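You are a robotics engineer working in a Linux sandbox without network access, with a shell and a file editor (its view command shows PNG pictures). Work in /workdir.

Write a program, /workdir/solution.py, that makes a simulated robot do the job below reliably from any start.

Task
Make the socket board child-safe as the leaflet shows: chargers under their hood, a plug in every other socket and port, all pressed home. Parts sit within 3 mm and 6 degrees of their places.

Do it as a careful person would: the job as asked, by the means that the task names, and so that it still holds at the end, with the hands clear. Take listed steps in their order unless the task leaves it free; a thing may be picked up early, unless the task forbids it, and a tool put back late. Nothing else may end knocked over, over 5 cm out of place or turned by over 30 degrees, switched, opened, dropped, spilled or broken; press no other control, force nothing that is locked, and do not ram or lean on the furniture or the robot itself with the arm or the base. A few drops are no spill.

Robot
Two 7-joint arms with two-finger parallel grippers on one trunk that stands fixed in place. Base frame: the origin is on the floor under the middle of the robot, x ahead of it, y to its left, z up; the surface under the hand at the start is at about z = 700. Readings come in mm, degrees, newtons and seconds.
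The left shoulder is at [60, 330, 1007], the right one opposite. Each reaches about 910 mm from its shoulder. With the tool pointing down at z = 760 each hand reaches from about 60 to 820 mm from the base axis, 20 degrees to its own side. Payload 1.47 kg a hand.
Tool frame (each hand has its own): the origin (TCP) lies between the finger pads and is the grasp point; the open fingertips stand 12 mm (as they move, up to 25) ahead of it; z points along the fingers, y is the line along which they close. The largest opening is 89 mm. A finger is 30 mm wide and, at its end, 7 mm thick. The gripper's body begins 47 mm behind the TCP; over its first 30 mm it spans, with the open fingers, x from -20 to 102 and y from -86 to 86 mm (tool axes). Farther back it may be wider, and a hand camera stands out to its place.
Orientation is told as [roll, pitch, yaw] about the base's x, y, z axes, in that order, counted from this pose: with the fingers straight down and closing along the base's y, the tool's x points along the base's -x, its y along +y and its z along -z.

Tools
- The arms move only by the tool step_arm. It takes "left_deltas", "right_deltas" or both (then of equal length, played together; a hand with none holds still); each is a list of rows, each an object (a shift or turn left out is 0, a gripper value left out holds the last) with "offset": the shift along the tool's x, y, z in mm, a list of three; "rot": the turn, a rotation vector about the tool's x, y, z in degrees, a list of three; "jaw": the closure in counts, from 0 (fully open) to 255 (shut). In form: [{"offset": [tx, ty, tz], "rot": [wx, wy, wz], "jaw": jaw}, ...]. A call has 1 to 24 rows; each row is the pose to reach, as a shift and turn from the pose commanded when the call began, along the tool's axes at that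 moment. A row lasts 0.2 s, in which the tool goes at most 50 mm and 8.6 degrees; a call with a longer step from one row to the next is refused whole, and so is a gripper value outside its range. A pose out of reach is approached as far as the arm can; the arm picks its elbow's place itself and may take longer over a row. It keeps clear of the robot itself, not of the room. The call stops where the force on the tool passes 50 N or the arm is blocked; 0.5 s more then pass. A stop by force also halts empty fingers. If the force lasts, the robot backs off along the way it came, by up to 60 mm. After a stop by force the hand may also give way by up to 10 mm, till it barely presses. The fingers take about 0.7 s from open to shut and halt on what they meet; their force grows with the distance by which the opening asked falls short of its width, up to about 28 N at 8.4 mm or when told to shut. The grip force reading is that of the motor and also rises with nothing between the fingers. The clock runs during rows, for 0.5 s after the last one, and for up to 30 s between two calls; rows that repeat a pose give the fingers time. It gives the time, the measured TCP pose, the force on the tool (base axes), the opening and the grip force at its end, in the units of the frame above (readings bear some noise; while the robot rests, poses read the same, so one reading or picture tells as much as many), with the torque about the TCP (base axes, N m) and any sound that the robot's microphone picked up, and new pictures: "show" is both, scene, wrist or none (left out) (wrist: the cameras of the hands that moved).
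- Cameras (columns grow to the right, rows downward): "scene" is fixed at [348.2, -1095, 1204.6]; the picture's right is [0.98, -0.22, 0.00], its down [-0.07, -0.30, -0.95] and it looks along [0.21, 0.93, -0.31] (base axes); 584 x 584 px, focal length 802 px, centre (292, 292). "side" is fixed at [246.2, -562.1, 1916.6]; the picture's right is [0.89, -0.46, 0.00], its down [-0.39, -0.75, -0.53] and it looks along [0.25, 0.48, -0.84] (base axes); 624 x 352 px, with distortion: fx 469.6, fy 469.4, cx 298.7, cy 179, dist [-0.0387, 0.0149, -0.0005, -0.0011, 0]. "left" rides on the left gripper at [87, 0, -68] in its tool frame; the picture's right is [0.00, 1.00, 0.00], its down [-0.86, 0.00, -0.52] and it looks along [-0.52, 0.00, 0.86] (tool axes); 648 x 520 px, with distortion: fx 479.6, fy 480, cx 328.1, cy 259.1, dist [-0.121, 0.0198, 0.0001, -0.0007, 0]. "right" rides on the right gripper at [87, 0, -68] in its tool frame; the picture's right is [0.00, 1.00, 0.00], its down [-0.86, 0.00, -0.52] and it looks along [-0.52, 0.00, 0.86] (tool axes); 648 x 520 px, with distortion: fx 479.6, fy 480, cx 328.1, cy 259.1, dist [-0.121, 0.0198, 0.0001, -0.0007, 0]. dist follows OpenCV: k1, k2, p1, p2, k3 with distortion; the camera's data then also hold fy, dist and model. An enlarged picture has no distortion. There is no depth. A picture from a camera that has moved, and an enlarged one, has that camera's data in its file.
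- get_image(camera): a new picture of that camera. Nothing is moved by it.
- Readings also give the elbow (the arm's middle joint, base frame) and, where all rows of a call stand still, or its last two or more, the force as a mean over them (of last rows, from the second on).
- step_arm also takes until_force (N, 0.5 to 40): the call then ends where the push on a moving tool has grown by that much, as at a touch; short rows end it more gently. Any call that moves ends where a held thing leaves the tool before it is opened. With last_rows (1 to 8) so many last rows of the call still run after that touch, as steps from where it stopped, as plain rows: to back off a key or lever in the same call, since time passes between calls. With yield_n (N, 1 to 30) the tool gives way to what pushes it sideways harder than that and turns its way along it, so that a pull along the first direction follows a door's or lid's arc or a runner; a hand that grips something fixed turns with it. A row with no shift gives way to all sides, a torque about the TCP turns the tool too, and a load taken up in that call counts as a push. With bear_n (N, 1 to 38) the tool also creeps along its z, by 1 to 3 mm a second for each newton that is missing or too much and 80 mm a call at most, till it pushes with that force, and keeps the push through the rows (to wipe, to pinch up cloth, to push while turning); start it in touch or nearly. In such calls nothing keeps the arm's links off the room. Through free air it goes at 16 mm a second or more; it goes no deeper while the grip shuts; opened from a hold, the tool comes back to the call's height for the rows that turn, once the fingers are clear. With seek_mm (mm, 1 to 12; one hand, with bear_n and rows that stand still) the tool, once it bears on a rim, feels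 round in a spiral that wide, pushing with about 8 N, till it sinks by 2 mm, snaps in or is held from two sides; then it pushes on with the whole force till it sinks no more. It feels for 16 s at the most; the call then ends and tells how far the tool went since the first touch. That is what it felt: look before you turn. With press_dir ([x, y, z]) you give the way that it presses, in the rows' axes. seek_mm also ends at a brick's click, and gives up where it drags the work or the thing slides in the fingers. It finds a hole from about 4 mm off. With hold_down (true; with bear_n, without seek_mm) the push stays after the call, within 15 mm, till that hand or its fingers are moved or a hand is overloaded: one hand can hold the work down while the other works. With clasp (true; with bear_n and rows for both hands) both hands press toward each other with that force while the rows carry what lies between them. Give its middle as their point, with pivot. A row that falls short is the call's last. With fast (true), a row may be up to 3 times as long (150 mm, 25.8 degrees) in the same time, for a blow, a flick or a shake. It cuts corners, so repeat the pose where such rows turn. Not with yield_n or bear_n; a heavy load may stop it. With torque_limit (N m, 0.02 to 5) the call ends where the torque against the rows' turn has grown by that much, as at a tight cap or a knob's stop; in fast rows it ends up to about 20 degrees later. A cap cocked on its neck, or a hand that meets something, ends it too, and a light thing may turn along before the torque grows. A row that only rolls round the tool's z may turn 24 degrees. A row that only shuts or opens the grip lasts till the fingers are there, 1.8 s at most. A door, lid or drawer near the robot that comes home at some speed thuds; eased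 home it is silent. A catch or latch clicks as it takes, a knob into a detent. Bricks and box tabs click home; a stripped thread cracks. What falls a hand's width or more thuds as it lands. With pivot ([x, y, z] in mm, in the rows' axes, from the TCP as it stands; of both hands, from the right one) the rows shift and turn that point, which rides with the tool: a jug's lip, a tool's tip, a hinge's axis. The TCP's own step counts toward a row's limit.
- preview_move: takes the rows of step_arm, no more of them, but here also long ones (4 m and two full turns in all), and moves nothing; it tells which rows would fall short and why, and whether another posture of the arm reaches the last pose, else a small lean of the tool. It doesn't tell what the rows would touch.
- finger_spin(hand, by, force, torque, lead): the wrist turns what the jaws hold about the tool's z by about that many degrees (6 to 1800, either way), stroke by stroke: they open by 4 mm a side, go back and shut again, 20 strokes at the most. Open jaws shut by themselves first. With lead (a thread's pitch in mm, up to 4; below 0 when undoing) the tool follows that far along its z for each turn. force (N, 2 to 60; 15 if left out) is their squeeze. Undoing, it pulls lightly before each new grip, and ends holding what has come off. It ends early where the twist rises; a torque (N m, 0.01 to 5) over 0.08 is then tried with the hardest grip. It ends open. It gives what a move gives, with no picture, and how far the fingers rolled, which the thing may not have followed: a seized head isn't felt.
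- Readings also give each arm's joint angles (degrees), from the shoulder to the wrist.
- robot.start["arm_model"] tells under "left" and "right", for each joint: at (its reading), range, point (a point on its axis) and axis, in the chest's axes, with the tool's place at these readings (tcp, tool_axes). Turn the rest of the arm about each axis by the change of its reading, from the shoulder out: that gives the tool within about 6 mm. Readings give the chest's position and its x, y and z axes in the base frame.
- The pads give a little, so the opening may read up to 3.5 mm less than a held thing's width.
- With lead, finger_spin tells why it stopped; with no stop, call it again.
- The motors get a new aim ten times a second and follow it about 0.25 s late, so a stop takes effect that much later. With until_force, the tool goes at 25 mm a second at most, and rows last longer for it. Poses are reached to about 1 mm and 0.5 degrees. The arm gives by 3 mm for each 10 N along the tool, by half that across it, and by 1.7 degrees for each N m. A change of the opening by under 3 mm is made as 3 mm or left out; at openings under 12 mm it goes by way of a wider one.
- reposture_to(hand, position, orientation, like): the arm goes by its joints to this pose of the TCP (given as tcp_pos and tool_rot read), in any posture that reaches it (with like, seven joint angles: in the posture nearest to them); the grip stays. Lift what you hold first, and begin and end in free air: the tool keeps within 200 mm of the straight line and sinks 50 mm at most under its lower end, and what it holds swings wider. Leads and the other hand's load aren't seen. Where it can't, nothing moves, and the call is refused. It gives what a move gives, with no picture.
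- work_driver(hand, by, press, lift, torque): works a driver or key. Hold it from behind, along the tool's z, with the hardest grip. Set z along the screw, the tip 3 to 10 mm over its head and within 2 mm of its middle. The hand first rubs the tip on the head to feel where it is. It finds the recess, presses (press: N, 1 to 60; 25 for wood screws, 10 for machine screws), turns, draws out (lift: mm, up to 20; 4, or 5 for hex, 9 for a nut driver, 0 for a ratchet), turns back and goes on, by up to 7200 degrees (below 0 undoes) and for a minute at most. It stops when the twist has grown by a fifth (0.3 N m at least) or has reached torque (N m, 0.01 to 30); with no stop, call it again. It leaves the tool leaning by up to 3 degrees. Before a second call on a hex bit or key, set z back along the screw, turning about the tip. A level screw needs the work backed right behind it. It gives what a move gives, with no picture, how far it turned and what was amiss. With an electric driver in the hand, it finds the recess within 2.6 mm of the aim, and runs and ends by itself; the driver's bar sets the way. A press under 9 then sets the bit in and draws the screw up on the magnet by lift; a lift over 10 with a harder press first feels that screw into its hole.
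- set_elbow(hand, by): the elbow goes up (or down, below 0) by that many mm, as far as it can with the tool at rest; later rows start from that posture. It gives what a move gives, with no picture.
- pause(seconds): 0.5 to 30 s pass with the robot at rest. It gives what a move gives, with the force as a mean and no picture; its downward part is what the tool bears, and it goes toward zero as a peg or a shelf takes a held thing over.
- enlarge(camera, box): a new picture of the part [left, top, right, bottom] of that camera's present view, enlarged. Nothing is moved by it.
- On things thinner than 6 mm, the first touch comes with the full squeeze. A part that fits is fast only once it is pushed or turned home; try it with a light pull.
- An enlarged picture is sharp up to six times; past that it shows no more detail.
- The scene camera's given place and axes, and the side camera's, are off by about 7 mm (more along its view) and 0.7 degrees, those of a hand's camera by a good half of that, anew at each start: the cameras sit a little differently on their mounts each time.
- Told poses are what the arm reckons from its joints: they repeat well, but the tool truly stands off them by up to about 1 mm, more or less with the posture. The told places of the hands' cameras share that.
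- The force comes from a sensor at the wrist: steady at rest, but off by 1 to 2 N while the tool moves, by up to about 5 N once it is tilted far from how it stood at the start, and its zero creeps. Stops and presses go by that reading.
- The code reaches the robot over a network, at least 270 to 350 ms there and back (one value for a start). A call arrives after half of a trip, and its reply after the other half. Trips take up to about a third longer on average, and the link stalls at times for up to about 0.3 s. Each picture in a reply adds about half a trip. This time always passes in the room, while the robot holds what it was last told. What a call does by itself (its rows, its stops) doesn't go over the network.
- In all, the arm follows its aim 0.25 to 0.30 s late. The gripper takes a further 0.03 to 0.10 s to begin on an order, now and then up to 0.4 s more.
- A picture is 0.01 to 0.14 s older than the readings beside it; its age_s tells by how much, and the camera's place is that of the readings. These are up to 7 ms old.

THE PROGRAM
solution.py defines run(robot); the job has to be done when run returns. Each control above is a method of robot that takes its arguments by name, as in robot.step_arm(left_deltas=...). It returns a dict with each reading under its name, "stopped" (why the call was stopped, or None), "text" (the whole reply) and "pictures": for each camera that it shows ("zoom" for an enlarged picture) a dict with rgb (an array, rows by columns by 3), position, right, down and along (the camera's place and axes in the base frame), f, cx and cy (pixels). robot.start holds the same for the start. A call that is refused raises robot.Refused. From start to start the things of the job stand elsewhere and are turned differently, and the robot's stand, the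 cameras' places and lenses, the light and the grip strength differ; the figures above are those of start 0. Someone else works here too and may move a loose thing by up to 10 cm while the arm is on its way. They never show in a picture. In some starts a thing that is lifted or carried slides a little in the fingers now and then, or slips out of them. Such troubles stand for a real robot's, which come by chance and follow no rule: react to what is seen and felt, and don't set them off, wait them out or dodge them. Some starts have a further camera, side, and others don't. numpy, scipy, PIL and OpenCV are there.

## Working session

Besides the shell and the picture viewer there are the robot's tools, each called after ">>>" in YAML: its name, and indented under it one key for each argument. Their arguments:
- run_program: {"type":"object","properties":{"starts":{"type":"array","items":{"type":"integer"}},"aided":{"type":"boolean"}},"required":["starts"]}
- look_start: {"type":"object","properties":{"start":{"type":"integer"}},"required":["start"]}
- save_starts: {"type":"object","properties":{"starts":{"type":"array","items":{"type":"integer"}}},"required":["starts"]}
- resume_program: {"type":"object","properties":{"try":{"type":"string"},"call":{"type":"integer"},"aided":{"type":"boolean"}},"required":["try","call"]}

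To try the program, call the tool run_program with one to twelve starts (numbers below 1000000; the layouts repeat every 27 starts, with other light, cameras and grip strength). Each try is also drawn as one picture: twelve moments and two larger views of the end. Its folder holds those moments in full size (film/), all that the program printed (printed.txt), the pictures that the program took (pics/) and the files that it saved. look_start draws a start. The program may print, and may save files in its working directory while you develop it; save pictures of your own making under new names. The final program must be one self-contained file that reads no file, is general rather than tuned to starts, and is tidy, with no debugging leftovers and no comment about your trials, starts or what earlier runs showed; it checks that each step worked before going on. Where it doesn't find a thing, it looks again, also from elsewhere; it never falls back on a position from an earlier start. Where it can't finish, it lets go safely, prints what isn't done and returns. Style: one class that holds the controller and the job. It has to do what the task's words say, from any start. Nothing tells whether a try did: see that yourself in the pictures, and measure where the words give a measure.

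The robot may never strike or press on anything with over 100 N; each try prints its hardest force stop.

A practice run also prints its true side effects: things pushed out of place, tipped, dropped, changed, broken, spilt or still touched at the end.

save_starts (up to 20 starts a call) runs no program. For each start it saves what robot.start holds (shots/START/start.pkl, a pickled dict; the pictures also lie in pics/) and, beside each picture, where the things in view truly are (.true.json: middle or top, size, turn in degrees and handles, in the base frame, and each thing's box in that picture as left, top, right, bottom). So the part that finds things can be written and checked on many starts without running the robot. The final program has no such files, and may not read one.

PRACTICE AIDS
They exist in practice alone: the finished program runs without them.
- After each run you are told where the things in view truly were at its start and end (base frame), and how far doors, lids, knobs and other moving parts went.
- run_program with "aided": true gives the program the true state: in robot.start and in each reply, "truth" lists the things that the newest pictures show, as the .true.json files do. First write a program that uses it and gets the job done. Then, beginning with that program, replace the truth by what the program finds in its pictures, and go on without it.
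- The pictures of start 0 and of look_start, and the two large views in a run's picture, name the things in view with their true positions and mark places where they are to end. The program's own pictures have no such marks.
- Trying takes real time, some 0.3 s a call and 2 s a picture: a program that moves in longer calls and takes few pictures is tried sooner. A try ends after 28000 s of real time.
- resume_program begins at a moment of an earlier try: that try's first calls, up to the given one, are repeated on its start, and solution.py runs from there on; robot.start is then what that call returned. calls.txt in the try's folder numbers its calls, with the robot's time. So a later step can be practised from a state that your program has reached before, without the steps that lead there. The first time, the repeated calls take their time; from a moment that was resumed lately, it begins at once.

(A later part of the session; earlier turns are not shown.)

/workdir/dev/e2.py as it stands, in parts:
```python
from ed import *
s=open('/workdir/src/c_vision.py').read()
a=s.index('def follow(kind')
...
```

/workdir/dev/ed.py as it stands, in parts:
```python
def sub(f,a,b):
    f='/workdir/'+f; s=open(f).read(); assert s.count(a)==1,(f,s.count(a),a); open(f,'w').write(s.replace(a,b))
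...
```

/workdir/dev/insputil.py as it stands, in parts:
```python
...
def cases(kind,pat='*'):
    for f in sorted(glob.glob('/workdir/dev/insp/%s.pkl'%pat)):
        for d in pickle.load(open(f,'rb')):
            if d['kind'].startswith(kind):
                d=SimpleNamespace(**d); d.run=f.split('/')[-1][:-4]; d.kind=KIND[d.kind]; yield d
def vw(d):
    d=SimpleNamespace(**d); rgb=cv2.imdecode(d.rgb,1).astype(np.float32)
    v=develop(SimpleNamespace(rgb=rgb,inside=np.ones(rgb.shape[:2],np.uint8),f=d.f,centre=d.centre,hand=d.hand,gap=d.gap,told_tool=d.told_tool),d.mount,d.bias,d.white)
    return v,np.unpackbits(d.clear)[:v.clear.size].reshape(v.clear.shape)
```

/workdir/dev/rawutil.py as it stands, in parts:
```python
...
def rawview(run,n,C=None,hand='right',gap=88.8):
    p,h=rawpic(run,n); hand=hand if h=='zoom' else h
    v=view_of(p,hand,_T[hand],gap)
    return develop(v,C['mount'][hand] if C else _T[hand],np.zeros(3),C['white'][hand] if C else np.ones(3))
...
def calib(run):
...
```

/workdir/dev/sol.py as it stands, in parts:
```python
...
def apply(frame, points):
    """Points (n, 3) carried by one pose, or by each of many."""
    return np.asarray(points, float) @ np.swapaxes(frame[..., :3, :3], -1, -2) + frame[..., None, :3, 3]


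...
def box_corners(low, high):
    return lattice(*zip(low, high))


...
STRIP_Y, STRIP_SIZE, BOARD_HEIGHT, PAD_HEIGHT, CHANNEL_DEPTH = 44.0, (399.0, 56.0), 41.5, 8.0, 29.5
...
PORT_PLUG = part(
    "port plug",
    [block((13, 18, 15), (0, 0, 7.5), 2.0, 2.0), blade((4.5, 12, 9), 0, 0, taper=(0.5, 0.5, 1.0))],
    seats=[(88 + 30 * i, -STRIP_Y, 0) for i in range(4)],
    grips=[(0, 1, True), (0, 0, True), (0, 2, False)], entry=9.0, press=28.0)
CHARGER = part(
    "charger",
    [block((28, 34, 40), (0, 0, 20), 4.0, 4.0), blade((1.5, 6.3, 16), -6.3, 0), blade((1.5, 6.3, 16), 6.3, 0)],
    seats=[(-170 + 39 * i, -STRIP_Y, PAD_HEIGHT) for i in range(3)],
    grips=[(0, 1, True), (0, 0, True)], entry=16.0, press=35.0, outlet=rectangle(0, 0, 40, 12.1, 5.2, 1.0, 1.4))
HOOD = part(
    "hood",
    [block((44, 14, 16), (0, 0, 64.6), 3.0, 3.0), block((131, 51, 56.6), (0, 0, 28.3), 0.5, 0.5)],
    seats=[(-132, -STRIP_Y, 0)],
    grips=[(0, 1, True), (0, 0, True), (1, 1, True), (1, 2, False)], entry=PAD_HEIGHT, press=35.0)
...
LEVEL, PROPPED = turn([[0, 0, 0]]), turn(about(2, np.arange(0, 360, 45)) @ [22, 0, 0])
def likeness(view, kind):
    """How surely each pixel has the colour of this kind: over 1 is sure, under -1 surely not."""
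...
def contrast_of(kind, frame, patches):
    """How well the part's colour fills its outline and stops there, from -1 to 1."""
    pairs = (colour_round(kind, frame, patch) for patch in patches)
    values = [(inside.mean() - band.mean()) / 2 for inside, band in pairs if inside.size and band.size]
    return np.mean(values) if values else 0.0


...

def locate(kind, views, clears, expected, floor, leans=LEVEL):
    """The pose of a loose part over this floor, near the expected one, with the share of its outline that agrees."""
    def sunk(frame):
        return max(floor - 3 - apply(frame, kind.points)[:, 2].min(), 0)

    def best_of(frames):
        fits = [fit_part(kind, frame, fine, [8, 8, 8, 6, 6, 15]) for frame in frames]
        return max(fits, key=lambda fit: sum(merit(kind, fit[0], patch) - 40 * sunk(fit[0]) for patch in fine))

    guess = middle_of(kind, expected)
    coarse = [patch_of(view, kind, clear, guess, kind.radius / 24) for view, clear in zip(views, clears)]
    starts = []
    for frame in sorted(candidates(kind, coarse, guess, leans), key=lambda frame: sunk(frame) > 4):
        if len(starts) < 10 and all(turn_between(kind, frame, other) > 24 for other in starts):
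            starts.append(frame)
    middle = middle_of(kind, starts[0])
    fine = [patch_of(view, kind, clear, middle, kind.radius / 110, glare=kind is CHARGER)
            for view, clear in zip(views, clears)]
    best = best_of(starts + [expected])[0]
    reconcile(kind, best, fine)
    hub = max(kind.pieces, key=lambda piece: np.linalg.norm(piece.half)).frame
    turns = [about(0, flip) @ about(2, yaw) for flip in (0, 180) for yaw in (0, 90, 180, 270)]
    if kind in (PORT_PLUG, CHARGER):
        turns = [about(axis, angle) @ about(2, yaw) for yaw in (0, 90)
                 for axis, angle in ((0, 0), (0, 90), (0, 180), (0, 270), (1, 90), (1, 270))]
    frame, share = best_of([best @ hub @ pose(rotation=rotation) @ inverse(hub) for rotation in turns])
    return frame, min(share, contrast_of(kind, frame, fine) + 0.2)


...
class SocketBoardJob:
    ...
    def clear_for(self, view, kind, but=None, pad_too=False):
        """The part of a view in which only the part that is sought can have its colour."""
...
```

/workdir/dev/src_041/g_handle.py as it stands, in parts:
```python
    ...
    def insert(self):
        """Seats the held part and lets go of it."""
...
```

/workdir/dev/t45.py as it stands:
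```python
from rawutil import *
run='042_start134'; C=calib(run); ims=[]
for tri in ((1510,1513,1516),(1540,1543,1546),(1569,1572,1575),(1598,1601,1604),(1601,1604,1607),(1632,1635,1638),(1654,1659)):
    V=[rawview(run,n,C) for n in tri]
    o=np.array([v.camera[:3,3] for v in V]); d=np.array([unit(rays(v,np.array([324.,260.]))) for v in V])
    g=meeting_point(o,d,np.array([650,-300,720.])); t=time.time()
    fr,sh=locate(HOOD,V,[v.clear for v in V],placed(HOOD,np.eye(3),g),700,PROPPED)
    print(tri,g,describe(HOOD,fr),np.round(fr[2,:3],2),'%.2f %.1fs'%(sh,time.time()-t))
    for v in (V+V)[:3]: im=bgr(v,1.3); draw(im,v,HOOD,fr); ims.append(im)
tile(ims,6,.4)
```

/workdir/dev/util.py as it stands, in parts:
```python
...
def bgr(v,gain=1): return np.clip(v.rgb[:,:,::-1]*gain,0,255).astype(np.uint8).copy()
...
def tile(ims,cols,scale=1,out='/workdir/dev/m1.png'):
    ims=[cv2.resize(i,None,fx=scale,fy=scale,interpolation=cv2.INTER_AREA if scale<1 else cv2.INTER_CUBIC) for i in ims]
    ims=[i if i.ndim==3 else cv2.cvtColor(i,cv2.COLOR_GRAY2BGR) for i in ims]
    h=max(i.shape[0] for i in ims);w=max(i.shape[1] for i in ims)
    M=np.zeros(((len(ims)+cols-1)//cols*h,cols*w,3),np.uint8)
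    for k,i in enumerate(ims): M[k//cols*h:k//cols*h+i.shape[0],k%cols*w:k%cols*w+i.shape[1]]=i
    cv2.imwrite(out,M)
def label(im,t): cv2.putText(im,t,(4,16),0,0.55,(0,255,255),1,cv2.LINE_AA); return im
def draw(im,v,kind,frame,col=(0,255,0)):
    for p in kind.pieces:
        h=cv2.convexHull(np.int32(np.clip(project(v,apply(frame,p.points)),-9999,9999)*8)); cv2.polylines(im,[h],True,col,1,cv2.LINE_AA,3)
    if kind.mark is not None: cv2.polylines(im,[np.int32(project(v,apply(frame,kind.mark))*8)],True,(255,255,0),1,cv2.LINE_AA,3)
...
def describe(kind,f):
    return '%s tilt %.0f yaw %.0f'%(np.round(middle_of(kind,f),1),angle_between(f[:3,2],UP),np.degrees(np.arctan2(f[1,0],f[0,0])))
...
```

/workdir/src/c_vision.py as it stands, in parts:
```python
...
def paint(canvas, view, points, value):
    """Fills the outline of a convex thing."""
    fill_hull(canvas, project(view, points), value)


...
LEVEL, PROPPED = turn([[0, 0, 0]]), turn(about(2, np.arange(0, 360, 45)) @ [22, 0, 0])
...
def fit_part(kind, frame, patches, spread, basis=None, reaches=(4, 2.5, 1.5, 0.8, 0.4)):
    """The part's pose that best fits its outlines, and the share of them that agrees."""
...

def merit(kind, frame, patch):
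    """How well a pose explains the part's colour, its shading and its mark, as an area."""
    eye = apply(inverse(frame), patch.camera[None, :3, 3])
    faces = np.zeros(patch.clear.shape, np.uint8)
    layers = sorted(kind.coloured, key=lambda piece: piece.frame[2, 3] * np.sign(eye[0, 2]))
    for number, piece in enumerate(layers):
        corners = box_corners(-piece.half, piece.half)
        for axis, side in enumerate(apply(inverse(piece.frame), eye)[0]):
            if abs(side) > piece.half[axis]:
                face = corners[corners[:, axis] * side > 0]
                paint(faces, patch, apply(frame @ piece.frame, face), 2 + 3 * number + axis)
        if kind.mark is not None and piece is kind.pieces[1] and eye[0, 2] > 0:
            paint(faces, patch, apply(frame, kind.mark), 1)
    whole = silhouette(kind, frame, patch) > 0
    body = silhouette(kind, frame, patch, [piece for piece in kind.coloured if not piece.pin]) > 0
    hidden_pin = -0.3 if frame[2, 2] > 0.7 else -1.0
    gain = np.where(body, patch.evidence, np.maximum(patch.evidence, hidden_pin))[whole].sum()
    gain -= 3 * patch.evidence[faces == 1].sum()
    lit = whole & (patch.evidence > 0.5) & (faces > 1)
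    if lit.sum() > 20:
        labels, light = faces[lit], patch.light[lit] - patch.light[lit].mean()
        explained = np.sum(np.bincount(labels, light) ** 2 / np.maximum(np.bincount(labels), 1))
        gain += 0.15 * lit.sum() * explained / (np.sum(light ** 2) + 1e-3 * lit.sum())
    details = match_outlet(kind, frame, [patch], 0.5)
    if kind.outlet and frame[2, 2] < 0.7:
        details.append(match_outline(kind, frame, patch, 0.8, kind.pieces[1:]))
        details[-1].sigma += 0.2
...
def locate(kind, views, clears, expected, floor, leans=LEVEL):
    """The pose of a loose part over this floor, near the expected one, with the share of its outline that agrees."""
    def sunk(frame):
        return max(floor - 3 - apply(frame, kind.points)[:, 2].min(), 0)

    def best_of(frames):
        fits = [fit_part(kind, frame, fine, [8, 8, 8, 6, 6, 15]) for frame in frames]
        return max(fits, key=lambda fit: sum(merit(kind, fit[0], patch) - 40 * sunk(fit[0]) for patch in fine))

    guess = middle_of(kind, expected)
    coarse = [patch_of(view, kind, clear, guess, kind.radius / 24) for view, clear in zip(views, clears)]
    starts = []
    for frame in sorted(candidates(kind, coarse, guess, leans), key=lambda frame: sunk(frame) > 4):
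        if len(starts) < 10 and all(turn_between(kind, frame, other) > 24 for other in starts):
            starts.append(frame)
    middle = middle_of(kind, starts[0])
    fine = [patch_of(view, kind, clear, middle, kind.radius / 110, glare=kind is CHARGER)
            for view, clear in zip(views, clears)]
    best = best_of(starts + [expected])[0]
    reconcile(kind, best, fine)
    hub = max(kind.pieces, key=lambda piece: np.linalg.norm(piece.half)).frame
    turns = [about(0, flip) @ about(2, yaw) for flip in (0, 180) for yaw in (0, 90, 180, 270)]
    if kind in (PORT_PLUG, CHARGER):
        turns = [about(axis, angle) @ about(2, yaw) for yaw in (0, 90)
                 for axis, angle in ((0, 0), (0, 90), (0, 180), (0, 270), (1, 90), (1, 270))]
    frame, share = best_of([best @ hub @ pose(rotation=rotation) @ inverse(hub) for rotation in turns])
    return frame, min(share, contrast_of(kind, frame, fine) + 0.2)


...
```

View /workdir/dev/m1.png

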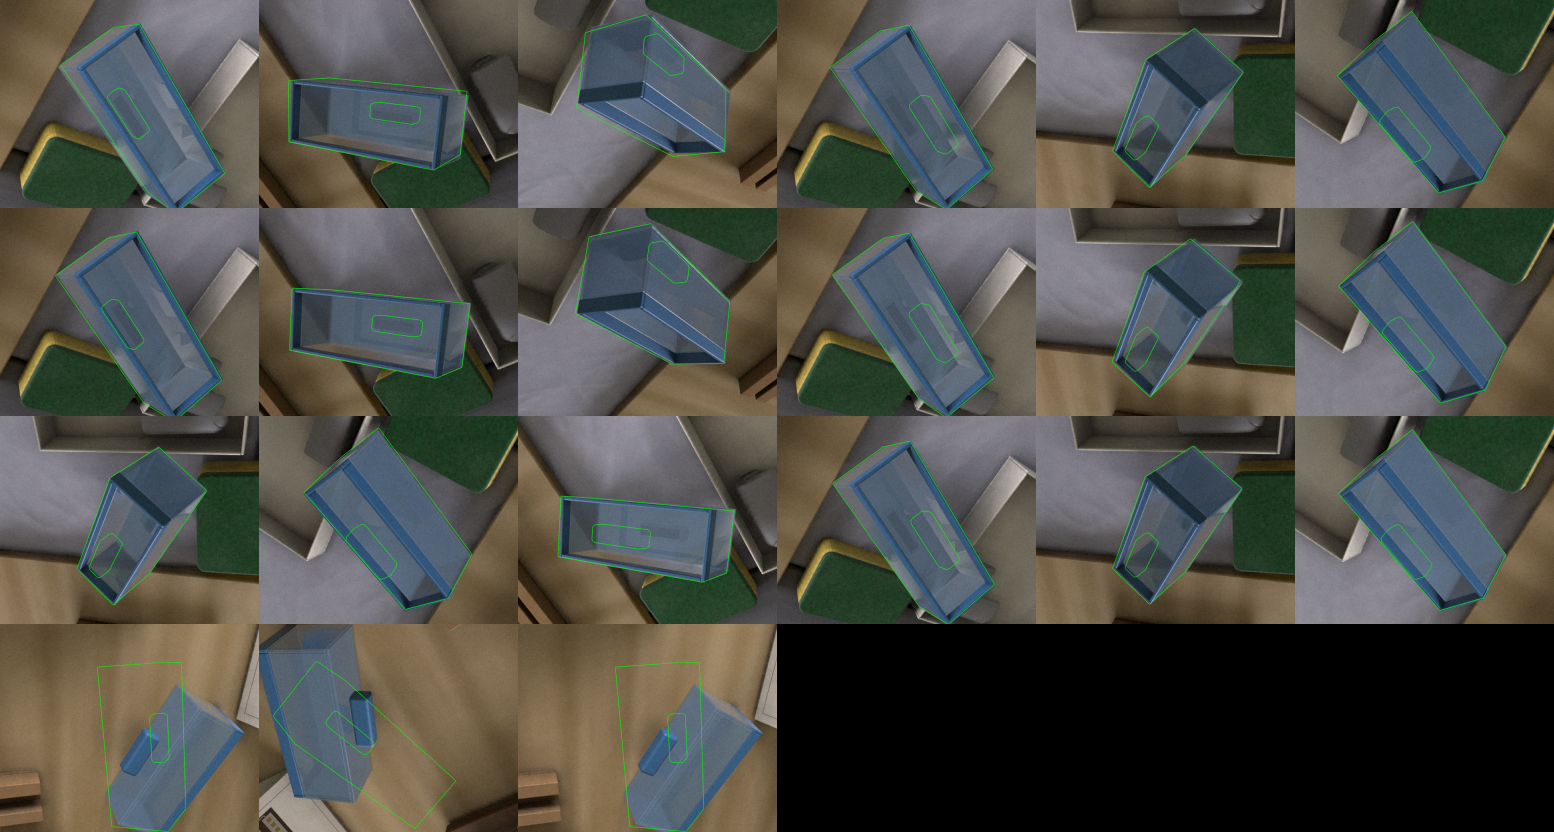

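```bash
cd /workdir/dev; cat t33.py; cat insputil.py | head -40; cat collect_insp.py | head -40; cat o44b.txt
```

```text
from insputil import *
for kn in sys.argv[1:]:
  out={}
  for d in cases(kn):
    k=d.kind; V=[vw(x) for x in d.views[:2]]; views,clears=zip(*V); t=time.time()
    f,s=locate(k,views,clears,d.prior,d.floor)
    r=d.res[-1]; e=np.linalg.norm(middle_of(k,f)-r[1]); out[d.run,d.call]=s
    yaw=np.degrees(np.arctan2(f[1,0],f[0,0])); dy=abs(wrap(yaw-r[3])) if k is THREE_PIN else min(abs(wrap(yaw-r[3])),abs(wrap(yaw-r[3]+180)))
    if s<r[4]-0.08 or e>1.0 or dy>5: print(d.run,d.call,describe(k,f),'%.2f'%s,'was',r,'%.1fs'%(time.time()-t),flush=True)
  print(kn,np.percentile(list(out.values()),[5,10,25,50,75]))
from util import *
def cases(kind,pat='*'):
    for f in sorted(glob.glob('/workdir/dev/insp/%s.pkl'%pat)):
        for d in pickle.load(open(f,'rb')):
            if d['kind'].startswith(kind):
                d=SimpleNamespace(**d); d.run=f.split('/')[-1][:-4]; d.kind=KIND[d.kind]; yield d
def vw(d):
    d=SimpleNamespace(**d); rgb=cv2.imdecode(d.rgb,1).astype(np.float32)
    v=develop(SimpleNamespace(rgb=rgb,inside=np.ones(rgb.shape[:2],np.uint8),f=d.f,centre=d.centre,hand=d.hand,gap=d.gap,told_tool=d.told_tool),d.mount,d.bias,d.white)
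    return v,np.unpackbits(d.clear)[:v.clear.size].reshape(v.clear.shape)
from util import *
import re,os,util
os.makedirs('insp',exist_ok=True)
for run in sorted(glob.glob('/workdir/runs/%s'%sys.argv[1])):
    out=[]; lines=open(run+'/trace.txt').read().splitlines(); util._L.clear(); L=logs.load(run); util._L[run]=L
    for i,l in enumerate(lines):
        m=re.match(r'\[(\d+) \d+\] === deliver (.*) \[(.*)\]',l)
        if not m: continue
        c0=int(m[1]); kind=KIND[m[2]]; place=np.array(m[3].split(),float)
        if not os.path.exists(run+'/state%04d.pkl'%c0): continue
        res=[]
        for l2 in lines[i+1:]:
            m2=re.match(r'\[(\d+) \d+\] inspect .*? \[(.*?)\] tilt (\d+) yaw (-?\d+) share (\S+)',l2)
            if m2: res.append((int(m2[1]),eval(m2[2]),int(m2[3]),int(m2[4]),float(m2[5])))
            if '] plan' in l2 or 'SETBACK' in l2 or '=== ' in l2: break
        if not res: continue
        job=job_at(run,c0); item=min([x for x in job.loose if x.kind is kind],key=lambda x:np.linalg.norm(middle_of(kind,x.frame)-place))
        calls=[c for c in range(c0+1,res[-1][0]+1) if L[c][0]=='enlarge']
        views=[]
        for c in calls:
            v=view_at(run,c,job)
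            views.append(dict(call=c,rgb=cv2.imencode('.png',np.uint8(np.clip(v.rgb,0,255)))[1],f=v.f,centre=v.centre,hand=v.hand,gap=v.gap,told_tool=v.told_tool,mount=job.mount[v.hand],bias=job.bias[v.hand],white=job.white[v.hand],clear=np.packbits(job.clear_for(v,kind,item))))
        guess=middle_of(kind,item.frame)
        floor=min(heights_at(job.ground, guess + lattice([-30, 0, 30], [-30, 0, 30], [0])).min(),job.level)
        out.append(dict(kind=kind.name,call=c0,prior=item.frame,floor=floor,views=views,res=res))
    pickle.dump(out,open('insp/%s.pkl'%os.path.basename(run),'wb')); print(run,len(out),flush=True)
```

```bash
cd /workdir/dev; cat > t46.py <<'E'
from rawutil import *
run='042_start134'; C=calib(run); ims=[]
for n in (1510,1513,1516,1546,1654,1465,1469,1683):
    v=rawview(run,n,C); L=likeness(v,HOOD); ims+=[bgr(v,1.3),np.uint8(np.clip(L*80+60,0,255))]
tile(ims,6,.4)
E
python t46.py
```

```text
(no output)
```

View /workdir/dev/m1.png

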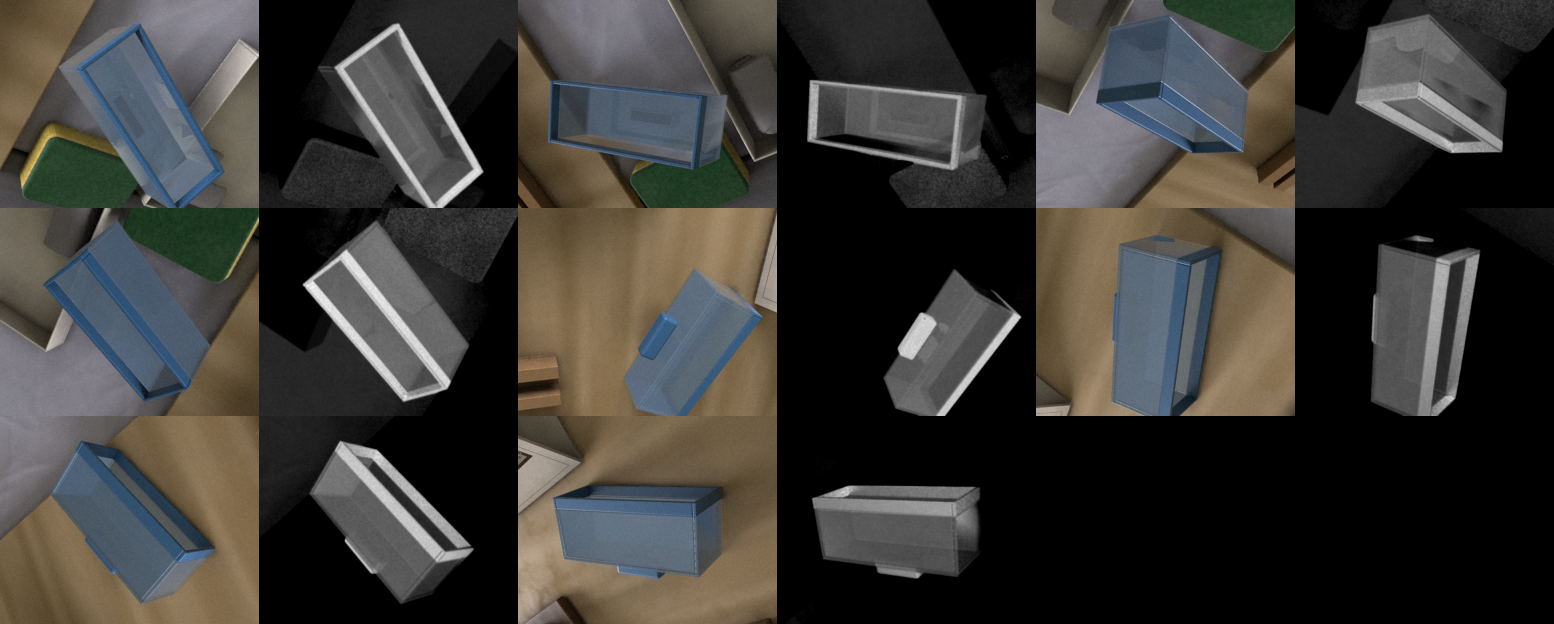

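```bash
cd /workdir && python - <<'E'
import sys; sys.path.insert(0,'dev')
from ed import sub
f='src/c_vision.py'
sub(f,'''def merit(kind, frame, patch):
    """How well a pose explains the part's colour, its shading and its mark, as an area."""''','''def rim_evidence(frame, patch, eye):
    """The summed evidence of the hood's deep blue rim, on the sides that face the camera."""
    half, rim = HOOD.pieces[1].half, np.zeros(patch.clear.shape, np.uint8)
    corners = box_corners([*-half[:2], 0], [*half[:2], PAD_HEIGHT])
    for axis in np.flatnonzero(abs(eye[:2]) > half[:2]):
        paint(rim, patch, apply(frame, corners[corners[:, axis] * eye[axis] > 0]), 1)
    return np.clip(patch.edges - 1.1, -1, 1)[(rim & patch.clear) > 0].sum()


def merit(kind, frame, patch):
    """How well a pose explains the part's colour, its shading and its marks, as an area."""''')
sub(f,'''    gain -= 3 * patch.evidence[faces == 1].sum()
''','''    gain += rim_evidence(frame, patch, eye[0]) if kind is HOOD else -3 * patch.evidence[faces == 1].sum()
''')
E
grep -n "locate(" -B3 -A12 src/g_handle.py; python dev/build.py log trace; cd dev; python t45.py; ls insp | wc -l; ls insp | tail -3; cat o44b.txt
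```

```text
15-            if len(views) >= least:
16-                latest = views[-3:]
17-                floor = heights_at(self.ground, guess + lattice([-30, 0, 30], [-30, 0, 30], [0])).min()
18:                frame, share = locate(kind, latest, [self.clear_for(view, kind, item) for view in latest],
19-                                      item.frame, min(floor, self.level))
20-                self.note("inspect", kind, frame, share, latest)
21-                if share > 0.5:
22-                    item.frame = frame
23-                    return
24-                if share < 0.25:
25-                    break
26-        self.forget(item)
27-        raise RuntimeError(f"the {kind.name} is not where it was")
28-
29-    def withdraw(self, hand, gap):
30-        """Opens the fingers and draws them back the way they came."""
2310 lines
(1510, 1513, 1516) [ 611.46 -589.88  743.21] [ 605.  -588.1  753.3] tilt 158 yaw -118 [ 0.29  0.25 -0.92] 0.35 2.7s
(1540, 1543, 1546) [ 609.02 -589.19  736.29] [ 603.8 -586.9  753. ] tilt 155 yaw -118 [ 0.29  0.31 -0.91] 0.76 2.7s
(1569, 1572, 1575) [ 611.56 -589.73  742.49] [ 603.5 -587.3  752.9] tilt 155 yaw -118 [ 0.29  0.31 -0.91] 0.65 2.8s
(1598, 1601, 1604) [ 608.83 -590.49  734.74] [ 604.8 -586.9  753.3] tilt 157 yaw -118 [ 0.29  0.26 -0.92] 0.49 2.6s
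(1601, 1604, 1607) [ 608.93 -593.37  740.81] [ 603.3 -586.6  752.6] tilt 154 yaw -118 [ 0.29  0.32 -0.9 ] 0.71 2.7s
(1632, 1635, 1638) [ 608.73 -590.06  734.66] [ 604.8 -588.1  753. ] tilt 103 yaw 62 [-0.28  0.93 -0.22] 0.44 3.0s
(1654, 1659) [ 768.23 -278.42  730.71] [ 774.4 -279.6  761.3] tilt 43 yaw 92 [-0.38 -0.57  0.73] 0.06 2.6s
36
031_start65.pkl
031_start67.pkl
031_start72.pkl
```

```bash
cd /workdir && python - <<'E'
import sys; sys.path.insert(0,'dev')
from ed import sub
f='src/c_vision.py'
sub(f,'''        fits = [fit_part(kind, frame, fine, [8, 8, 8, 6, 6, 15]) for frame in frames]
''','''        reaches = (8, 6) * (kind is HOOD) + (4, 2.5, 1.5, 0.8, 0.4)
        fits = [fit_part(kind, frame, fine, [8, 8, 8, 6, 6, 15], reaches=reaches) for frame in frames]
''')
sub(f,'    if kind in (PORT_PLUG, CHARGER):\n        turns','    if kind in (PORT_PLUG, CHARGER, HOOD):\n        turns')
sub('src/g_handle.py','''                frame, share = locate(kind, latest, [self.clear_for(view, kind, item) for view in latest],
                                      item.frame, min(floor, self.level))
''','''                seen = (latest, [self.clear_for(view, kind, item) for view in latest], item.frame, min(floor, self.level))
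                frame, share = locate(kind, *seen)
                if share < 0.65:
                    frame, share = max((frame, share + 0.05), locate(kind, *seen, PROPPED), key=lambda fit: fit[1])
''')
E
python dev/build.py log trace; cd dev; export OMP_NUM_THREADS=1 OPENBLAS_NUM_THREADS=1; python t45.py; python t33.py hood; cat o44b.txt
```

```text
2313 lines
(1510, 1513, 1516) [ 611.46 -589.88  743.21] [ 603.1 -587.3  753.1] tilt 154 yaw -118 [ 0.29  0.33 -0.9 ] 0.69 3.2s
(1540, 1543, 1546) [ 609.02 -589.19  736.29] [ 603.8 -586.9  752.9] tilt 155 yaw -118 [ 0.29  0.31 -0.91] 0.76 2.9s
(1569, 1572, 1575) [ 611.56 -589.73  742.49] [ 603.1 -587.1  753.1] tilt 154 yaw -118 [ 0.29  0.33 -0.9 ] 0.69 3.6s
(1598, 1601, 1604) [ 608.83 -590.49  734.74] [ 604.  -586.8  752.6] tilt 155 yaw -118 [ 0.29  0.31 -0.91] 0.73 3.0s
(1601, 1604, 1607) [ 608.93 -593.37  740.81] [ 603.3 -586.6  752.6] tilt 154 yaw -118 [ 0.29  0.32 -0.9 ] 0.71 3.0s
(1632, 1635, 1638) [ 608.73 -590.06  734.66] [ 604.  -586.9  752.3] tilt 155 yaw -118 [ 0.29  0.32 -0.9 ] 0.73 4.0s
(1654, 1659) [ 768.23 -278.42  730.71] [ 778.5 -285.   755.9] tilt 43 yaw 94 [-0.32 -0.61  0.73] 0.07 2.1s
022_start35 776 [826.4  76.2 781.9] tilt 90 yaw -136 0.85 was (787, (826.4, 76.2, 781.8), 90, -173, 0.86) 1.3s
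hood [0.81 0.83 0.9  0.92 0.94]
```

```bash
cd /workdir && python - <<'E'
import sys; sys.path.insert(0,'dev')
from ed import sub
sub('src/g_handle.py','''                seen = (latest, [self.clear_for(view, kind, item) for view in latest], item.frame, min(floor, self.level))
                frame, share = locate(kind, *seen)
                if share < 0.65:
                    frame, share = max((frame, share + 0.05), locate(kind, *seen, PROPPED), key=lambda fit: fit[1])
''','''                frame, share = locate(kind, latest, [self.clear_for(view, kind, item) for view in latest],
                                      item.frame, min(floor, self.level))
''')
f='src/c_vision.py'
sub(f,'''def locate(kind, views, clears, expected, floor, leans=LEVEL):
    """The pose of a loose part over this floor, near the expected one, with the share of its outline that agrees."""''',
'''def locate(kind, views, clears, expected, floor, leans=LEVEL):
    """The pose of a loose part over this floor, near the expected one, with the share of its outline that agrees.

    Where no level rest fits well, the part may be propped up on something.
    """''')
sub(f,'''    return frame, min(share, contrast_of(kind, frame, fine) + 0.2)
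''','''    share = min(share, contrast_of(kind, frame, fine) + 0.2)
    if share < 0.65 and leans is LEVEL:
        propped = locate(kind, views, clears, expected, floor, PROPPED)
        return propped if propped[1] > share + 0.08 else (frame, share)
    return frame, share
''')
E
python dev/build.py log trace; cd dev; export OMP_NUM_THREADS=1 OPENBLAS_NUM_THREADS=1; cat > t47.py <<'E'
from insputil import *
import sol
_l=sol.locate; seen=[]
def loc(*a):
    r=_l(*a); seen.append(r); return r
sol.locate=loc
ims=[]
for d in cases(''):
    if d.res[0][4]>0.67: continue
    k=d.kind; V=[vw(x) for x in d.views[:2]]; views,clears=zip(*V); t=time.time(); seen.clear()
    f,s=_l(k,views,clears,d.prior,d.floor)
    print(d.run,d.call,k.name[:5],'was %.2f tilt %d'%(d.res[0][4],d.res[0][2]),'now %.2f'%s,describe(k,f),'PROPPED' if seen and seen[0][0] is f else '', '(%.2f)'%seen[0][1] if seen else '','%.1fs'%(time.time()-t),flush=True)
    if seen and seen[0][0] is f and s>0.25:
        for v in views: im=bgr(v,1.3); draw(im,v,k,f); ims.append(label(im,'%s %d %.2f'%(d.run,d.call,s)))
if ims: tile(ims,6,.4)
E
timeout 280 python collect_insp.py '03[239]_start*' > /dev/null; timeout 250 python collect_insp.py '040_start*' >/dev/null; ls insp | wc -l; cat o44b.txt
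```

```text
2318 lines
60
46 ../runs/033_start111/state0309.pkl two-pin plug [ 840.2 -243.9  723.4] tilt 111 yaw -39 nnnnS 7.5
51 ../runs/039_start117/state0273.pkl two-pin plug [807.5 266.5 724.8] tilt 111 yaw -28 nnnnS 15.4
```

```bash
cd /workdir/dev; export OMP_NUM_THREADS=1 OPENBLAS_NUM_THREADS=1; timeout 560 python t47.py; cat o44b.txt
```

```text
022_start28 89 three was 0.25 tilt 43 now 0.95 [592.  537.3 712.9] tilt 131 yaw 89   1.2s
024_start37 261 three was 0.00 tilt 62 now 0.00 [845.5 277.9 751.1] tilt 62 yaw 135  (0.00) 5.0s
024_start39 121 three was 0.11 tilt 60 now 0.11 [681.  446.3 720.3] tilt 60 yaw 143  (0.17) 4.4s
024_start39 552 charg was 0.20 tilt 3 now 0.73 [584.6 354.7 755.7] tilt 1 yaw -90   0.7s
024_start40 202 three was 0.64 tilt 60 now 0.64 [769.  157.3 733.3] tilt 60 yaw -150  (0.64) 4.6s
024_start42 271 three was 0.04 tilt 64 now 0.10 [727.7 300.4 733.7] tilt 66 yaw -35  (0.09) 4.5s
027_start45 257 three was 0.00 tilt 44 now 0.00 [890.7 272.6 756.8] tilt 62 yaw -90  (0.00) 4.7s
027_start47 227 three was 0.01 tilt 116 now 0.00 [745.6 397.  764. ] tilt 115 yaw -75  (0.00) 4.8s
027_start48 640 charg was 0.25 tilt 0 now 0.77 [599.3 305.3 755.1] tilt 0 yaw 90   0.7s
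029_start51 241 three was 0.00 tilt 62 now 0.01 [824.  429.6 761.1] tilt 66 yaw -48  (0.01) 6.4s
029_start51 594 charg was 0.25 tilt 178 now 0.76 [535.6 403.8 753.2] tilt 1 yaw 90   0.7s
029_start51 630 charg was 0.18 tilt 92 now 0.37 [467.4 164.5 716.2] tilt 112 yaw 170 PROPPED (0.37) 2.4s
029_start51 656 charg was 0.08 tilt 89 now 0.17 [ 575.8 -436.7  715.1] tilt 92 yaw -90  (0.18) 2.4s
029_start52 590 charg was 0.66 tilt 1 now 0.66 [599.3 454.9 755.2] tilt 1 yaw 90   0.8s
029_start62 230 three was 0.00 tilt 115 now 0.00 [568.9 411.9 737.4] tilt 65 yaw -135  (0.00) 5.1s
030_start54 445 port  was 0.67 tilt 2 now 0.67 [ 541.8 -320.6  741.4] tilt 2 yaw 89   0.7s
030_start54 655 charg was 0.04 tilt 177 now 0.15 [740.  489.8 744.6] tilt 150 yaw -90 PROPPED (0.15) 2.5s
030_start57 190 three was 0.67 tilt 1 now 0.67 [865.1 254.2 737.5] tilt 1 yaw -61   1.2s
031_start60 49 three was 0.39 tilt 175 now 0.94 [572.4 487.6 712.6] tilt 179 yaw 98   1.4s
031_start67 163 three was 0.65 tilt 60 now 0.65 [768.8 159.  733.9] tilt 60 yaw -150  (0.65) 7.3s
031_start67 231 three was 0.00 tilt 62 now 0.00 [733.4  69.7 749.1] tilt 62 yaw -120  (0.00) 6.4s
032_start102 675 hood was 0.02 tilt 0 now 0.01 [ 648.3 -241.3  747.9] tilt 142 yaw -170  (0.01) 2.9s
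032_start103 640 charg was 0.54 tilt 177 now 0.54 [670.5 249.7 738.5] tilt 177 yaw -94  (0.39) 2.7s
032_start103 702 charg was 0.63 tilt 91 now 0.63 [631.8  52.6 727.9] tilt 91 yaw -93  (0.34) 2.5s
032_start103 763 charg was 0.13 tilt 176 now 0.13 [ 571.8 -536.4  720. ] tilt 176 yaw -119  (0.17) 2.5s
033_start108 248 three was 0.04 tilt 60 now 0.04 [713.3 527.4 725.9] tilt 66 yaw -73  (0.02) 4.5s
039_start116 597 hood was 0.04 tilt 143 now 0.12 [ 811.4 -420.2  749.8] tilt 144 yaw 18  (0.17) 3.5s
46 ../runs/033_start111/state0309.pkl two-pin plug [ 840.2 -243.9  723.4] tilt 111 yaw -39 nnnnS 7.5
51 ../runs/039_start117/state0273.pkl two-pin plug [807.5 266.5 724.8] tilt 111 yaw -28 nnnnS 15.4
56 ../runs/039_start114/state0383.pkl two-pin plug [783.9 340.7 724.6] tilt 111 yaw -24 RnnnnS 7.1
```

>>> run_program:
  starts: [129,134]

```text
start 129: the program ran to its end; ended at 1630 s after 952 calls; force stops 0; side effects: none; picture: runs/043_start129/film.png
truly, at the start (base frame, mm): socket board middle [528.0, -76.0, 738.0], turned -158.0 degrees; wall charger middle [536.0, 305.0, 747.0], turned -90.0 degrees; wall charger middle [600.0, 305.0, 747.0], turned -90.0 degrees; wall charger middle [664.0, 305.0, 747.0], turned -90.0 degrees; three-pin safety plug middle [533.0, 208.0, 735.0], turned -90.0 degrees; three-pin safety plug middle [768.0, 277.0, 732.0], turned -127.0 degrees; three-pin safety plug middle [611.0, 212.0, 735.0], turned 76.0 degrees; three-pin safety plug middle [835.0, 292.0, 732.0], turned 31.0 degrees; three-pin safety plug middle [766.0, 352.0, 732.0], turned -88.0 degrees; three-pin safety plug middle [699.0, 255.0, 731.0], turned 116.0 degrees; two-pin safety plug middle [550.0, -345.0, 735.0], turned -90.0 degrees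; two-pin safety plug middle [605.0, -345.0, 735.0], turned -90.0 degrees; two-pin safety plug middle [660.0, -345.0, 735.0], turned -90.0 degrees; port plug middle [541.0, -420.0, 738.0], turned -90.0 degrees; port plug middle [587.0, -420.0, 738.0], turned -90.0 degrees; port plug middle [633.0, -420.0, 738.0], turned -90.0 degrees
truly, at the end (base frame, mm): socket board middle [527.0, -73.0, 738.0], turned -159.0 degrees; wall charger middle [664.0, 41.0, 778.0], turned -158.0 degrees; wall charger middle [628.0, 27.0, 777.0], turned -158.0 degrees; wall charger middle [592.0, 13.0, 776.0], turned 22.0 degrees; three-pin safety plug middle [688.0, -44.0, 757.0], turned -159.0 degrees; three-pin safety plug middle [479.0, -126.0, 755.0], turned -159.0 degrees; three-pin safety plug middle [635.0, -65.0, 757.0], turned -159.0 degrees; three-pin safety plug middle [427.0, -147.0, 755.0], turned -159.0 degrees; three-pin safety plug middle [531.0, -106.0, 756.0], turned -159.0 degrees; three-pin safety plug middle [583.0, -85.0, 756.0], turned -159.0 degrees; two-pin safety plug middle [544.0, -6.0, 756.0], turned 22.0 degrees; two-pin safety plug middle [505.0, -21.0, 756.0], turned 21.0 degrees; two-pin safety plug middle [465.0, -37.0, 755.0], turned 21.0 degrees; port plug middle [425.0, -53.0, 758.0], turned 21.0 degrees; port plug middle [369.0, -75.0, 757.0], turned -159.0 degrees; port plug middle [341.0, -86.0, 757.0], turned 21.0 degrees
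Setback: the pose is out of reach.
Setback: the port plug does not go in.
Setback: the port plug does not go in.
All parts are seated.
time 1629.4 calls 953

start 134: the program ran to its end; ended at 1144 s after 714 calls; force stops 0; side effects: none; picture: runs/043_start134/film.png
truly, at the start (base frame, mm): socket board middle [559.0, -77.0, 739.0], turned -174.0 degrees; wall charger middle [536.0, 305.0, 747.0], turned -90.0 degrees; wall charger middle [600.0, 305.0, 747.0], turned -90.0 degrees; wall charger middle [664.0, 305.0, 747.0], turned -90.0 degrees; three-pin safety plug middle [541.0, 107.0, 732.0], turned -82.0 degrees; three-pin safety plug middle [806.0, 97.0, 732.0], turned -137.0 degrees; three-pin safety plug middle [846.0, 263.0, 732.0], turned -35.0 degrees; three-pin safety plug middle [655.0, 369.0, 732.0], turned 76.0 degrees; three-pin safety plug middle [600.0, 396.0, 717.0], turned -88.0 degrees; three-pin safety plug middle [882.0, 193.0, 732.0], turned 131.0 degrees; two-pin safety plug middle [550.0, -345.0, 735.0], turned -90.0 degrees; two-pin safety plug middle [605.0, -345.0, 735.0], turned -90.0 degrees; two-pin safety plug middle [660.0, -345.0, 735.0], turned -90.0 degrees; port plug middle [541.0, -420.0, 738.0], turned -90.0 degrees; port plug middle [587.0, -420.0, 738.0], turned -90.0 degrees; port plug middle [633.0, -420.0, 738.0], turned -90.0 degrees
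truly, at the end (base frame, mm): socket board middle [554.0, -77.0, 739.0], turned -174.0 degrees; wall charger middle [679.0, -8.0, 777.0], turned -174.0 degrees; wall charger middle [718.0, -3.0, 777.0], turned 6.0 degrees; wall charger middle [640.0, -11.0, 776.0], turned 6.0 degrees; three-pin safety plug middle [717.0, -92.0, 757.0], turned -174.0 degrees; three-pin safety plug middle [550.0, -109.0, 756.0], turned -174.0 degrees; three-pin safety plug middle [494.0, -115.0, 755.0], turned -174.0 degrees; three-pin safety plug middle [605.0, -104.0, 756.0], turned -174.0 degrees; three-pin safety plug middle [661.0, -98.0, 757.0], turned -174.0 degrees; three-pin safety plug middle [438.0, -121.0, 755.0], turned -174.0 degrees; two-pin safety plug middle [588.0, -17.0, 756.0], turned 6.0 degrees; two-pin safety plug middle [547.0, -21.0, 756.0], turned 6.0 degrees; two-pin safety plug middle [505.0, -26.0, 756.0], turned 6.0 degrees; port plug middle [461.0, -30.0, 758.0], turned 6.0 degrees; port plug middle [401.0, -37.0, 758.0], turned -174.0 degrees; port plug middle [431.0, -33.0, 758.0], turned 6.0 degrees
Setback: the arm does not get to the pose.
All parts are seated.
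time 1143.5 calls 715
```

```bash
cd /workdir/dev; cat o44b.txt; python sm.py 043 | grep -v "^[0-9]* t[hw]"
```

```text
46 ../runs/033_start111/state0309.pkl two-pin plug [ 840.2 -243.9  723.4] tilt 111 yaw -39 nnnnS 7.5
51 ../runs/039_start117/state0273.pkl two-pin plug [807.5 266.5 724.8] tilt 111 yaw -28 nnnnS 15.4
56 ../runs/039_start114/state0383.pkl two-pin plug [783.9 340.7 724.6] tilt 111 yaw -24 RnnnnS 7.1
71 ../runs/040_start121/state0260.pkl two-pin plug [803.2 -77.1 723.4] tilt 111 yaw 7 RnnnS 6.8
86 ../runs/039_start115/state0297.pkl two-pin plug [519.2 217.  723.4] tilt 111 yaw -19 nnnS 16.9
151 ../runs/040_start121/state0323.pkl two-pin plug [726.8 -64.8 723.4] tilt 111 yaw -100 RnnnS 5.1
211 ../runs/039_start118/state0372.pkl two-pin plug [527.    3.9 725.7] tilt 111 yaw -173 nnnS 15.7
241 ../runs/040_start119/state0449.pkl two-pin plug [808.2 208.3 723.7] tilt 111 yaw -62 nnnnS 4.5
three-pin plug mean steps 1.78 fail 0 / 50 tmax 7.5 tmean 3.0
two-pin plug mean steps 2.82 fail 0 / 50 tmax 16.9 tmean 3.7
port plug mean steps 2.34 fail 0 / 50 tmax 7.8 tmean 2.6
charger mean steps 1.96 fail 0 / 50 tmax 6.5 tmean 2.7
hood mean steps 1.92 fail 0 / 50 tmax 4.6 tmean 2.2
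# 043_start129
L63431 
445 port i.87/t3 R:w13,p0>0 snap S-0.7/.00 
478 port i.78/t1 R:w13,p0>2 h.86(-3,1|0)@491 T-2 T-1 snap S-0.8/.98 
516 port i.71/t4 R:w18,p0>1 T-1 seek T-3 seek T-1 !!@573 the port plug does not go in!! L00231 
598 port i.77/t6 R:w18,p0>1 h.00(-0,-1|4)@612 seek snap S-1.0/.00 
630 port i.72/t3 R:w18,p0>3 T-1 T-1 seek T-1 T-1 seek T-1 T-1 seek !!@718 the port plug does not go in!! L00131 
743 port i.78/t1 R:w18,p8>3 T-1 T-1 seek snap S0.2/.99 
791 charg i.72/t1 L:w28,p0>0 seek snap S-0.2/.98 
825 charg i.72/t1 L:w34,p0>1 h.96(-0,5|0)@842 snap S0.6/.65 
856 charg i.82/t0 L:w34,p0>2 h.59(-0,-0|-5)@873 h.96(-2,0|5)@877 seek snap S-0.6/.00 
892 hood i.94/t90 R:w56,p90>N i.81/t90 R:w44,p38>0 seek snap S0.3/.85
# 043_start134
L63431 
359 port i.86/t5 R:w13,p0>0 seek snap S-1.0/.00 
392 port i.80/t2 R:w13,p0>2 h.88(-3,1|-0)@405 seek snap S-0.2/.72 
423 port i.73/t2 R:w18,p0>1 h.00(-1,4|-1)@440 seek snap S-0.8/.99 
456 port i.82/t5 R:w18,p0>3 h.00(-0,-1|4)@469 seek snap S-1.0/.00 
491 charg i.79/t1 L:w28,p8>1 h.00(0,4|-2)@509 seek snap S-1.4/.96 
527 charg i.74/t3 L:w34,p15>0 seek snap S-2.1/.96 
564 charg i.84/t1 L:w34,p0>2 h.82(4,-4|3)@577 h.00(-5,2|-4)@581 seek snap S-1.2/.00 
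597 hood i.88/t89 R:w56,p90>N NOROUTE@616 NOROUTE@619 !!@619 the arm does not get to the pose!! L00001 
646 hood i.88/t90 R:w56,p90>N i.83/t90 R:w14,p30>0 seek snap S1.1/.85
```

```bash
cd /workdir/dev; cat tr.sh; bash tr.sh 043_start129 516 575 all | cut -c1-170
```

```text
#!/bin/bash
# tr.sh RUN FROM TO [all]: the trace between two calls
f=$(ls -d /workdir/runs/$1*)/trace.txt
awk -F'[][ ]' -v a=${2:-0} -v b=${3:-99999} '$2>=a && $2<=b' $f | if [ -z "$4" ]; then grep -v "bear\|\] board [0-9]\|engage\|line up"; else cat; fi | cut -c1-${W:-170}
[516 873] board 0.94 33/33 [0.01, -0.03, 0.01] [-0.0, -0.0, -0.0]
[516 873] seated port plug [364.5, -81.8, 759.8] tilt 1 yaw 23 share 0.98 [-0.49, 0.37, -0.79]
[516 873] === deliver port plug [ 635. -420.  744.]
[522 882] inspect port plug [635.1, -419.7, 742.8] tilt 4 yaw 89 share 0.71
[522 882] plan right w 18.0 skew 0 seat 1 cost 1.8 pitch 0 end [392.8, -70.3, 754.8] tilt 1 tooltilt 1
[525 888] before the grasp port plug [634.5, -420.1, 742.1] tilt 4 yaw 90 share 0.75
[529 894] in hand port plug [635.0, -421.8, 782.3] tilt 1 yaw 90 share 1.00 moved [0.6, -0.4, -1.5] [-0.0, 2.8, 0.2]
[532 900] board 0.99 386/87 [0.38, -0.12, -0.03] [-0.02, 0.01, -0.0]
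[533 900] in hand port plug [394.1, -70.8, 793.2] tilt 0 yaw -157 share 0.99 moved [-1.2, -0.2, 1.5] [-0.1, -1.0, 0.1]
[535 903] board 0.99 367/71 [0.09, -0.13, -0.24] [-0.04, -0.02, -0.09]
[536 903] in hand port plug [393.2, -70.7, 774.8] tilt 2 yaw -157 share 1.00 moved [-0.5, -0.0, 0.1] [-0.0, 1.3, 0.1]
[536 903] board 0.99 71/1 [0.22, 0.17, 0.08] [-0.0, -0.01, 0.04]
[536 903] line up 0.1 1.4
[537 907] STOP stopped in row 8 (right hand): the force on the tool changed by as much as was asked; the commanded pose now lies on the row's line, as far along as the to
[538 909] bear 5.6 [0.3, -0.7, -0.5] [-2.0, -0.4, 7.9] None
[539 909] board 0.99 371/69 [0.47, -0.48, 0.74] [0.44, 1.17, -0.02]
[540 910] tilt [0.0, -1.3, 0.0] [-2.3, -1.6, 8.1]
[540 910] engage [-0.6, 0.4, -0.6] [-2.3, -1.6, 8.1]
[541 912] bear -5.0 [-0.1, -0.3, -0.1] [0.9, 0.9, 2.2] None
[542 916] STOP stopped in row 1 (right hand): it sank and bears again, or is held from two sides; the commanded pose is now the measured one [ 0.5 -0.5  6.9]
[543 916] board 0.99 361/65 [0.24, 0.17, 0.13] [0.13, 0.26, 0.0]
[543 916] engage [-0.2, 0.6, -0.4] [0.4, -0.7, 6.9]
[544 919] bear -4.1 [0.3, -0.7, -0.2] [0.9, -1.5, 5.0] None
[545 921] bear -2.8 [0.0, -0.5, -0.0] [-3.0, -1.0, 1.2] None
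[547 922] in hand port plug [395.7, -69.8, 783.5] tilt 1 yaw -157 share 1.00 moved [-0.1, 0.0, 0.1] [0.1, -0.0, -0.1]
[549 924] board 0.99 370/75 [-0.4, -0.14, -0.18] [-0.02, -0.0, -0.04]
[550 924] in hand port plug [393.7, -71.2, 773.8] tilt 1 yaw -157 share 1.00 moved [-0.2, 0.0, 0.1] [0.0, 0.2, -0.0]
[550 924] board 0.99 70/2 [0.15, 0.15, 0.06] [-0.0, -0.01, 0.03]
[550 924] line up 0.9 0.3
[551 928] engage [-0.2, -0.8, -0.7] [-2.7, -0.6, 7.0]
[552 930] bear -4.2 [-0.1, -0.0, -0.5] [0.3, 0.1, -0.2] None
[554 948] board 0.98 385/62 [2.04, -3.0, 1.8] [1.2, 3.04, -0.9]
[555 950] tilt [0.1, -3.3, -0.0] [1.4, -0.3, 8.4]
[555 950] engage [-0.0, 7.2, -1.0] [1.4, -0.3, 8.4]
[556 952] bear -5.1 [-0.0, 0.3, 0.7] [2.7, -0.9, 5.7] None
[557 953] bear -3.2 [0.5, 0.1, 0.7] [1.9, 0.3, 3.2] None
[559 955] in hand port plug [392.0, -70.9, 781.1] tilt 1 yaw -157 share 1.00 moved [0.1, 0.0, -0.2] [-0.1, -0.2, 0.1]
[561 957] board 0.99 379/73 [-0.17, -2.06, 0.04] [0.01, -0.01, -0.86]
[562 957] in hand port plug [392.9, -71.3, 774.0] tilt 1 yaw -157 share 1.00 moved [-0.4, 0.0, 0.5] [0.0, -0.1, -0.0]
[562 957] board 1.00 59/5 [0.12, 0.12, 0.05] [-0.0, -0.01, 0.03]
[562 957] line up 4.4 0.8
[564 960] board 0.99 378/77 [-0.38, -0.1, -0.16] [-0.01, -0.0, -0.09]
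[565 960] in hand port plug [393.8, -66.7, 774.9] tilt 1 yaw -158 share 1.00 moved [0.1, -0.0, -0.2] [-0.1, 0.3, 0.1]
[565 960] board 0.96 67/0 [0.11, 0.12, 0.04] [-0.0, -0.01, 0.02]
[565 960] line up 1.1 0.5
[566 964] engage [-0.2, -0.3, -1.1] [-2.3, -1.6, 8.1]
[567 965] bear -5.0 [-0.4, -0.4, 0.0] [0.1, 0.2, 0.0] None
[568 969] STOP stopped in row 1 (right hand): it sank and bears again, or is held from two sides; the commanded pose is now the measured one [-0.3 -1.9  6.5]
[569 969] board 0.99 379/68 [0.61, -0.33, 0.77] [0.39, 1.06, -0.06]
[570 971] tilt [0.0, -1.1, 0.0] [-1.3, -1.8, 7.2]
[570 971] engage [-1.6, -0.7, -1.5] [-1.3, -1.8, 7.2]
[571 972] bear -4.4 [0.1, -0.2, 0.1] [1.7, -0.6, 3.0] None
[573 974] in hand port plug [393.7, -66.5, 781.9] tilt 0 yaw -158 share 1.00 moved [0.3, -0.0, -0.3] [0.0, -0.4, -0.1]
[573 974] SETBACK the port plug does not go in
```

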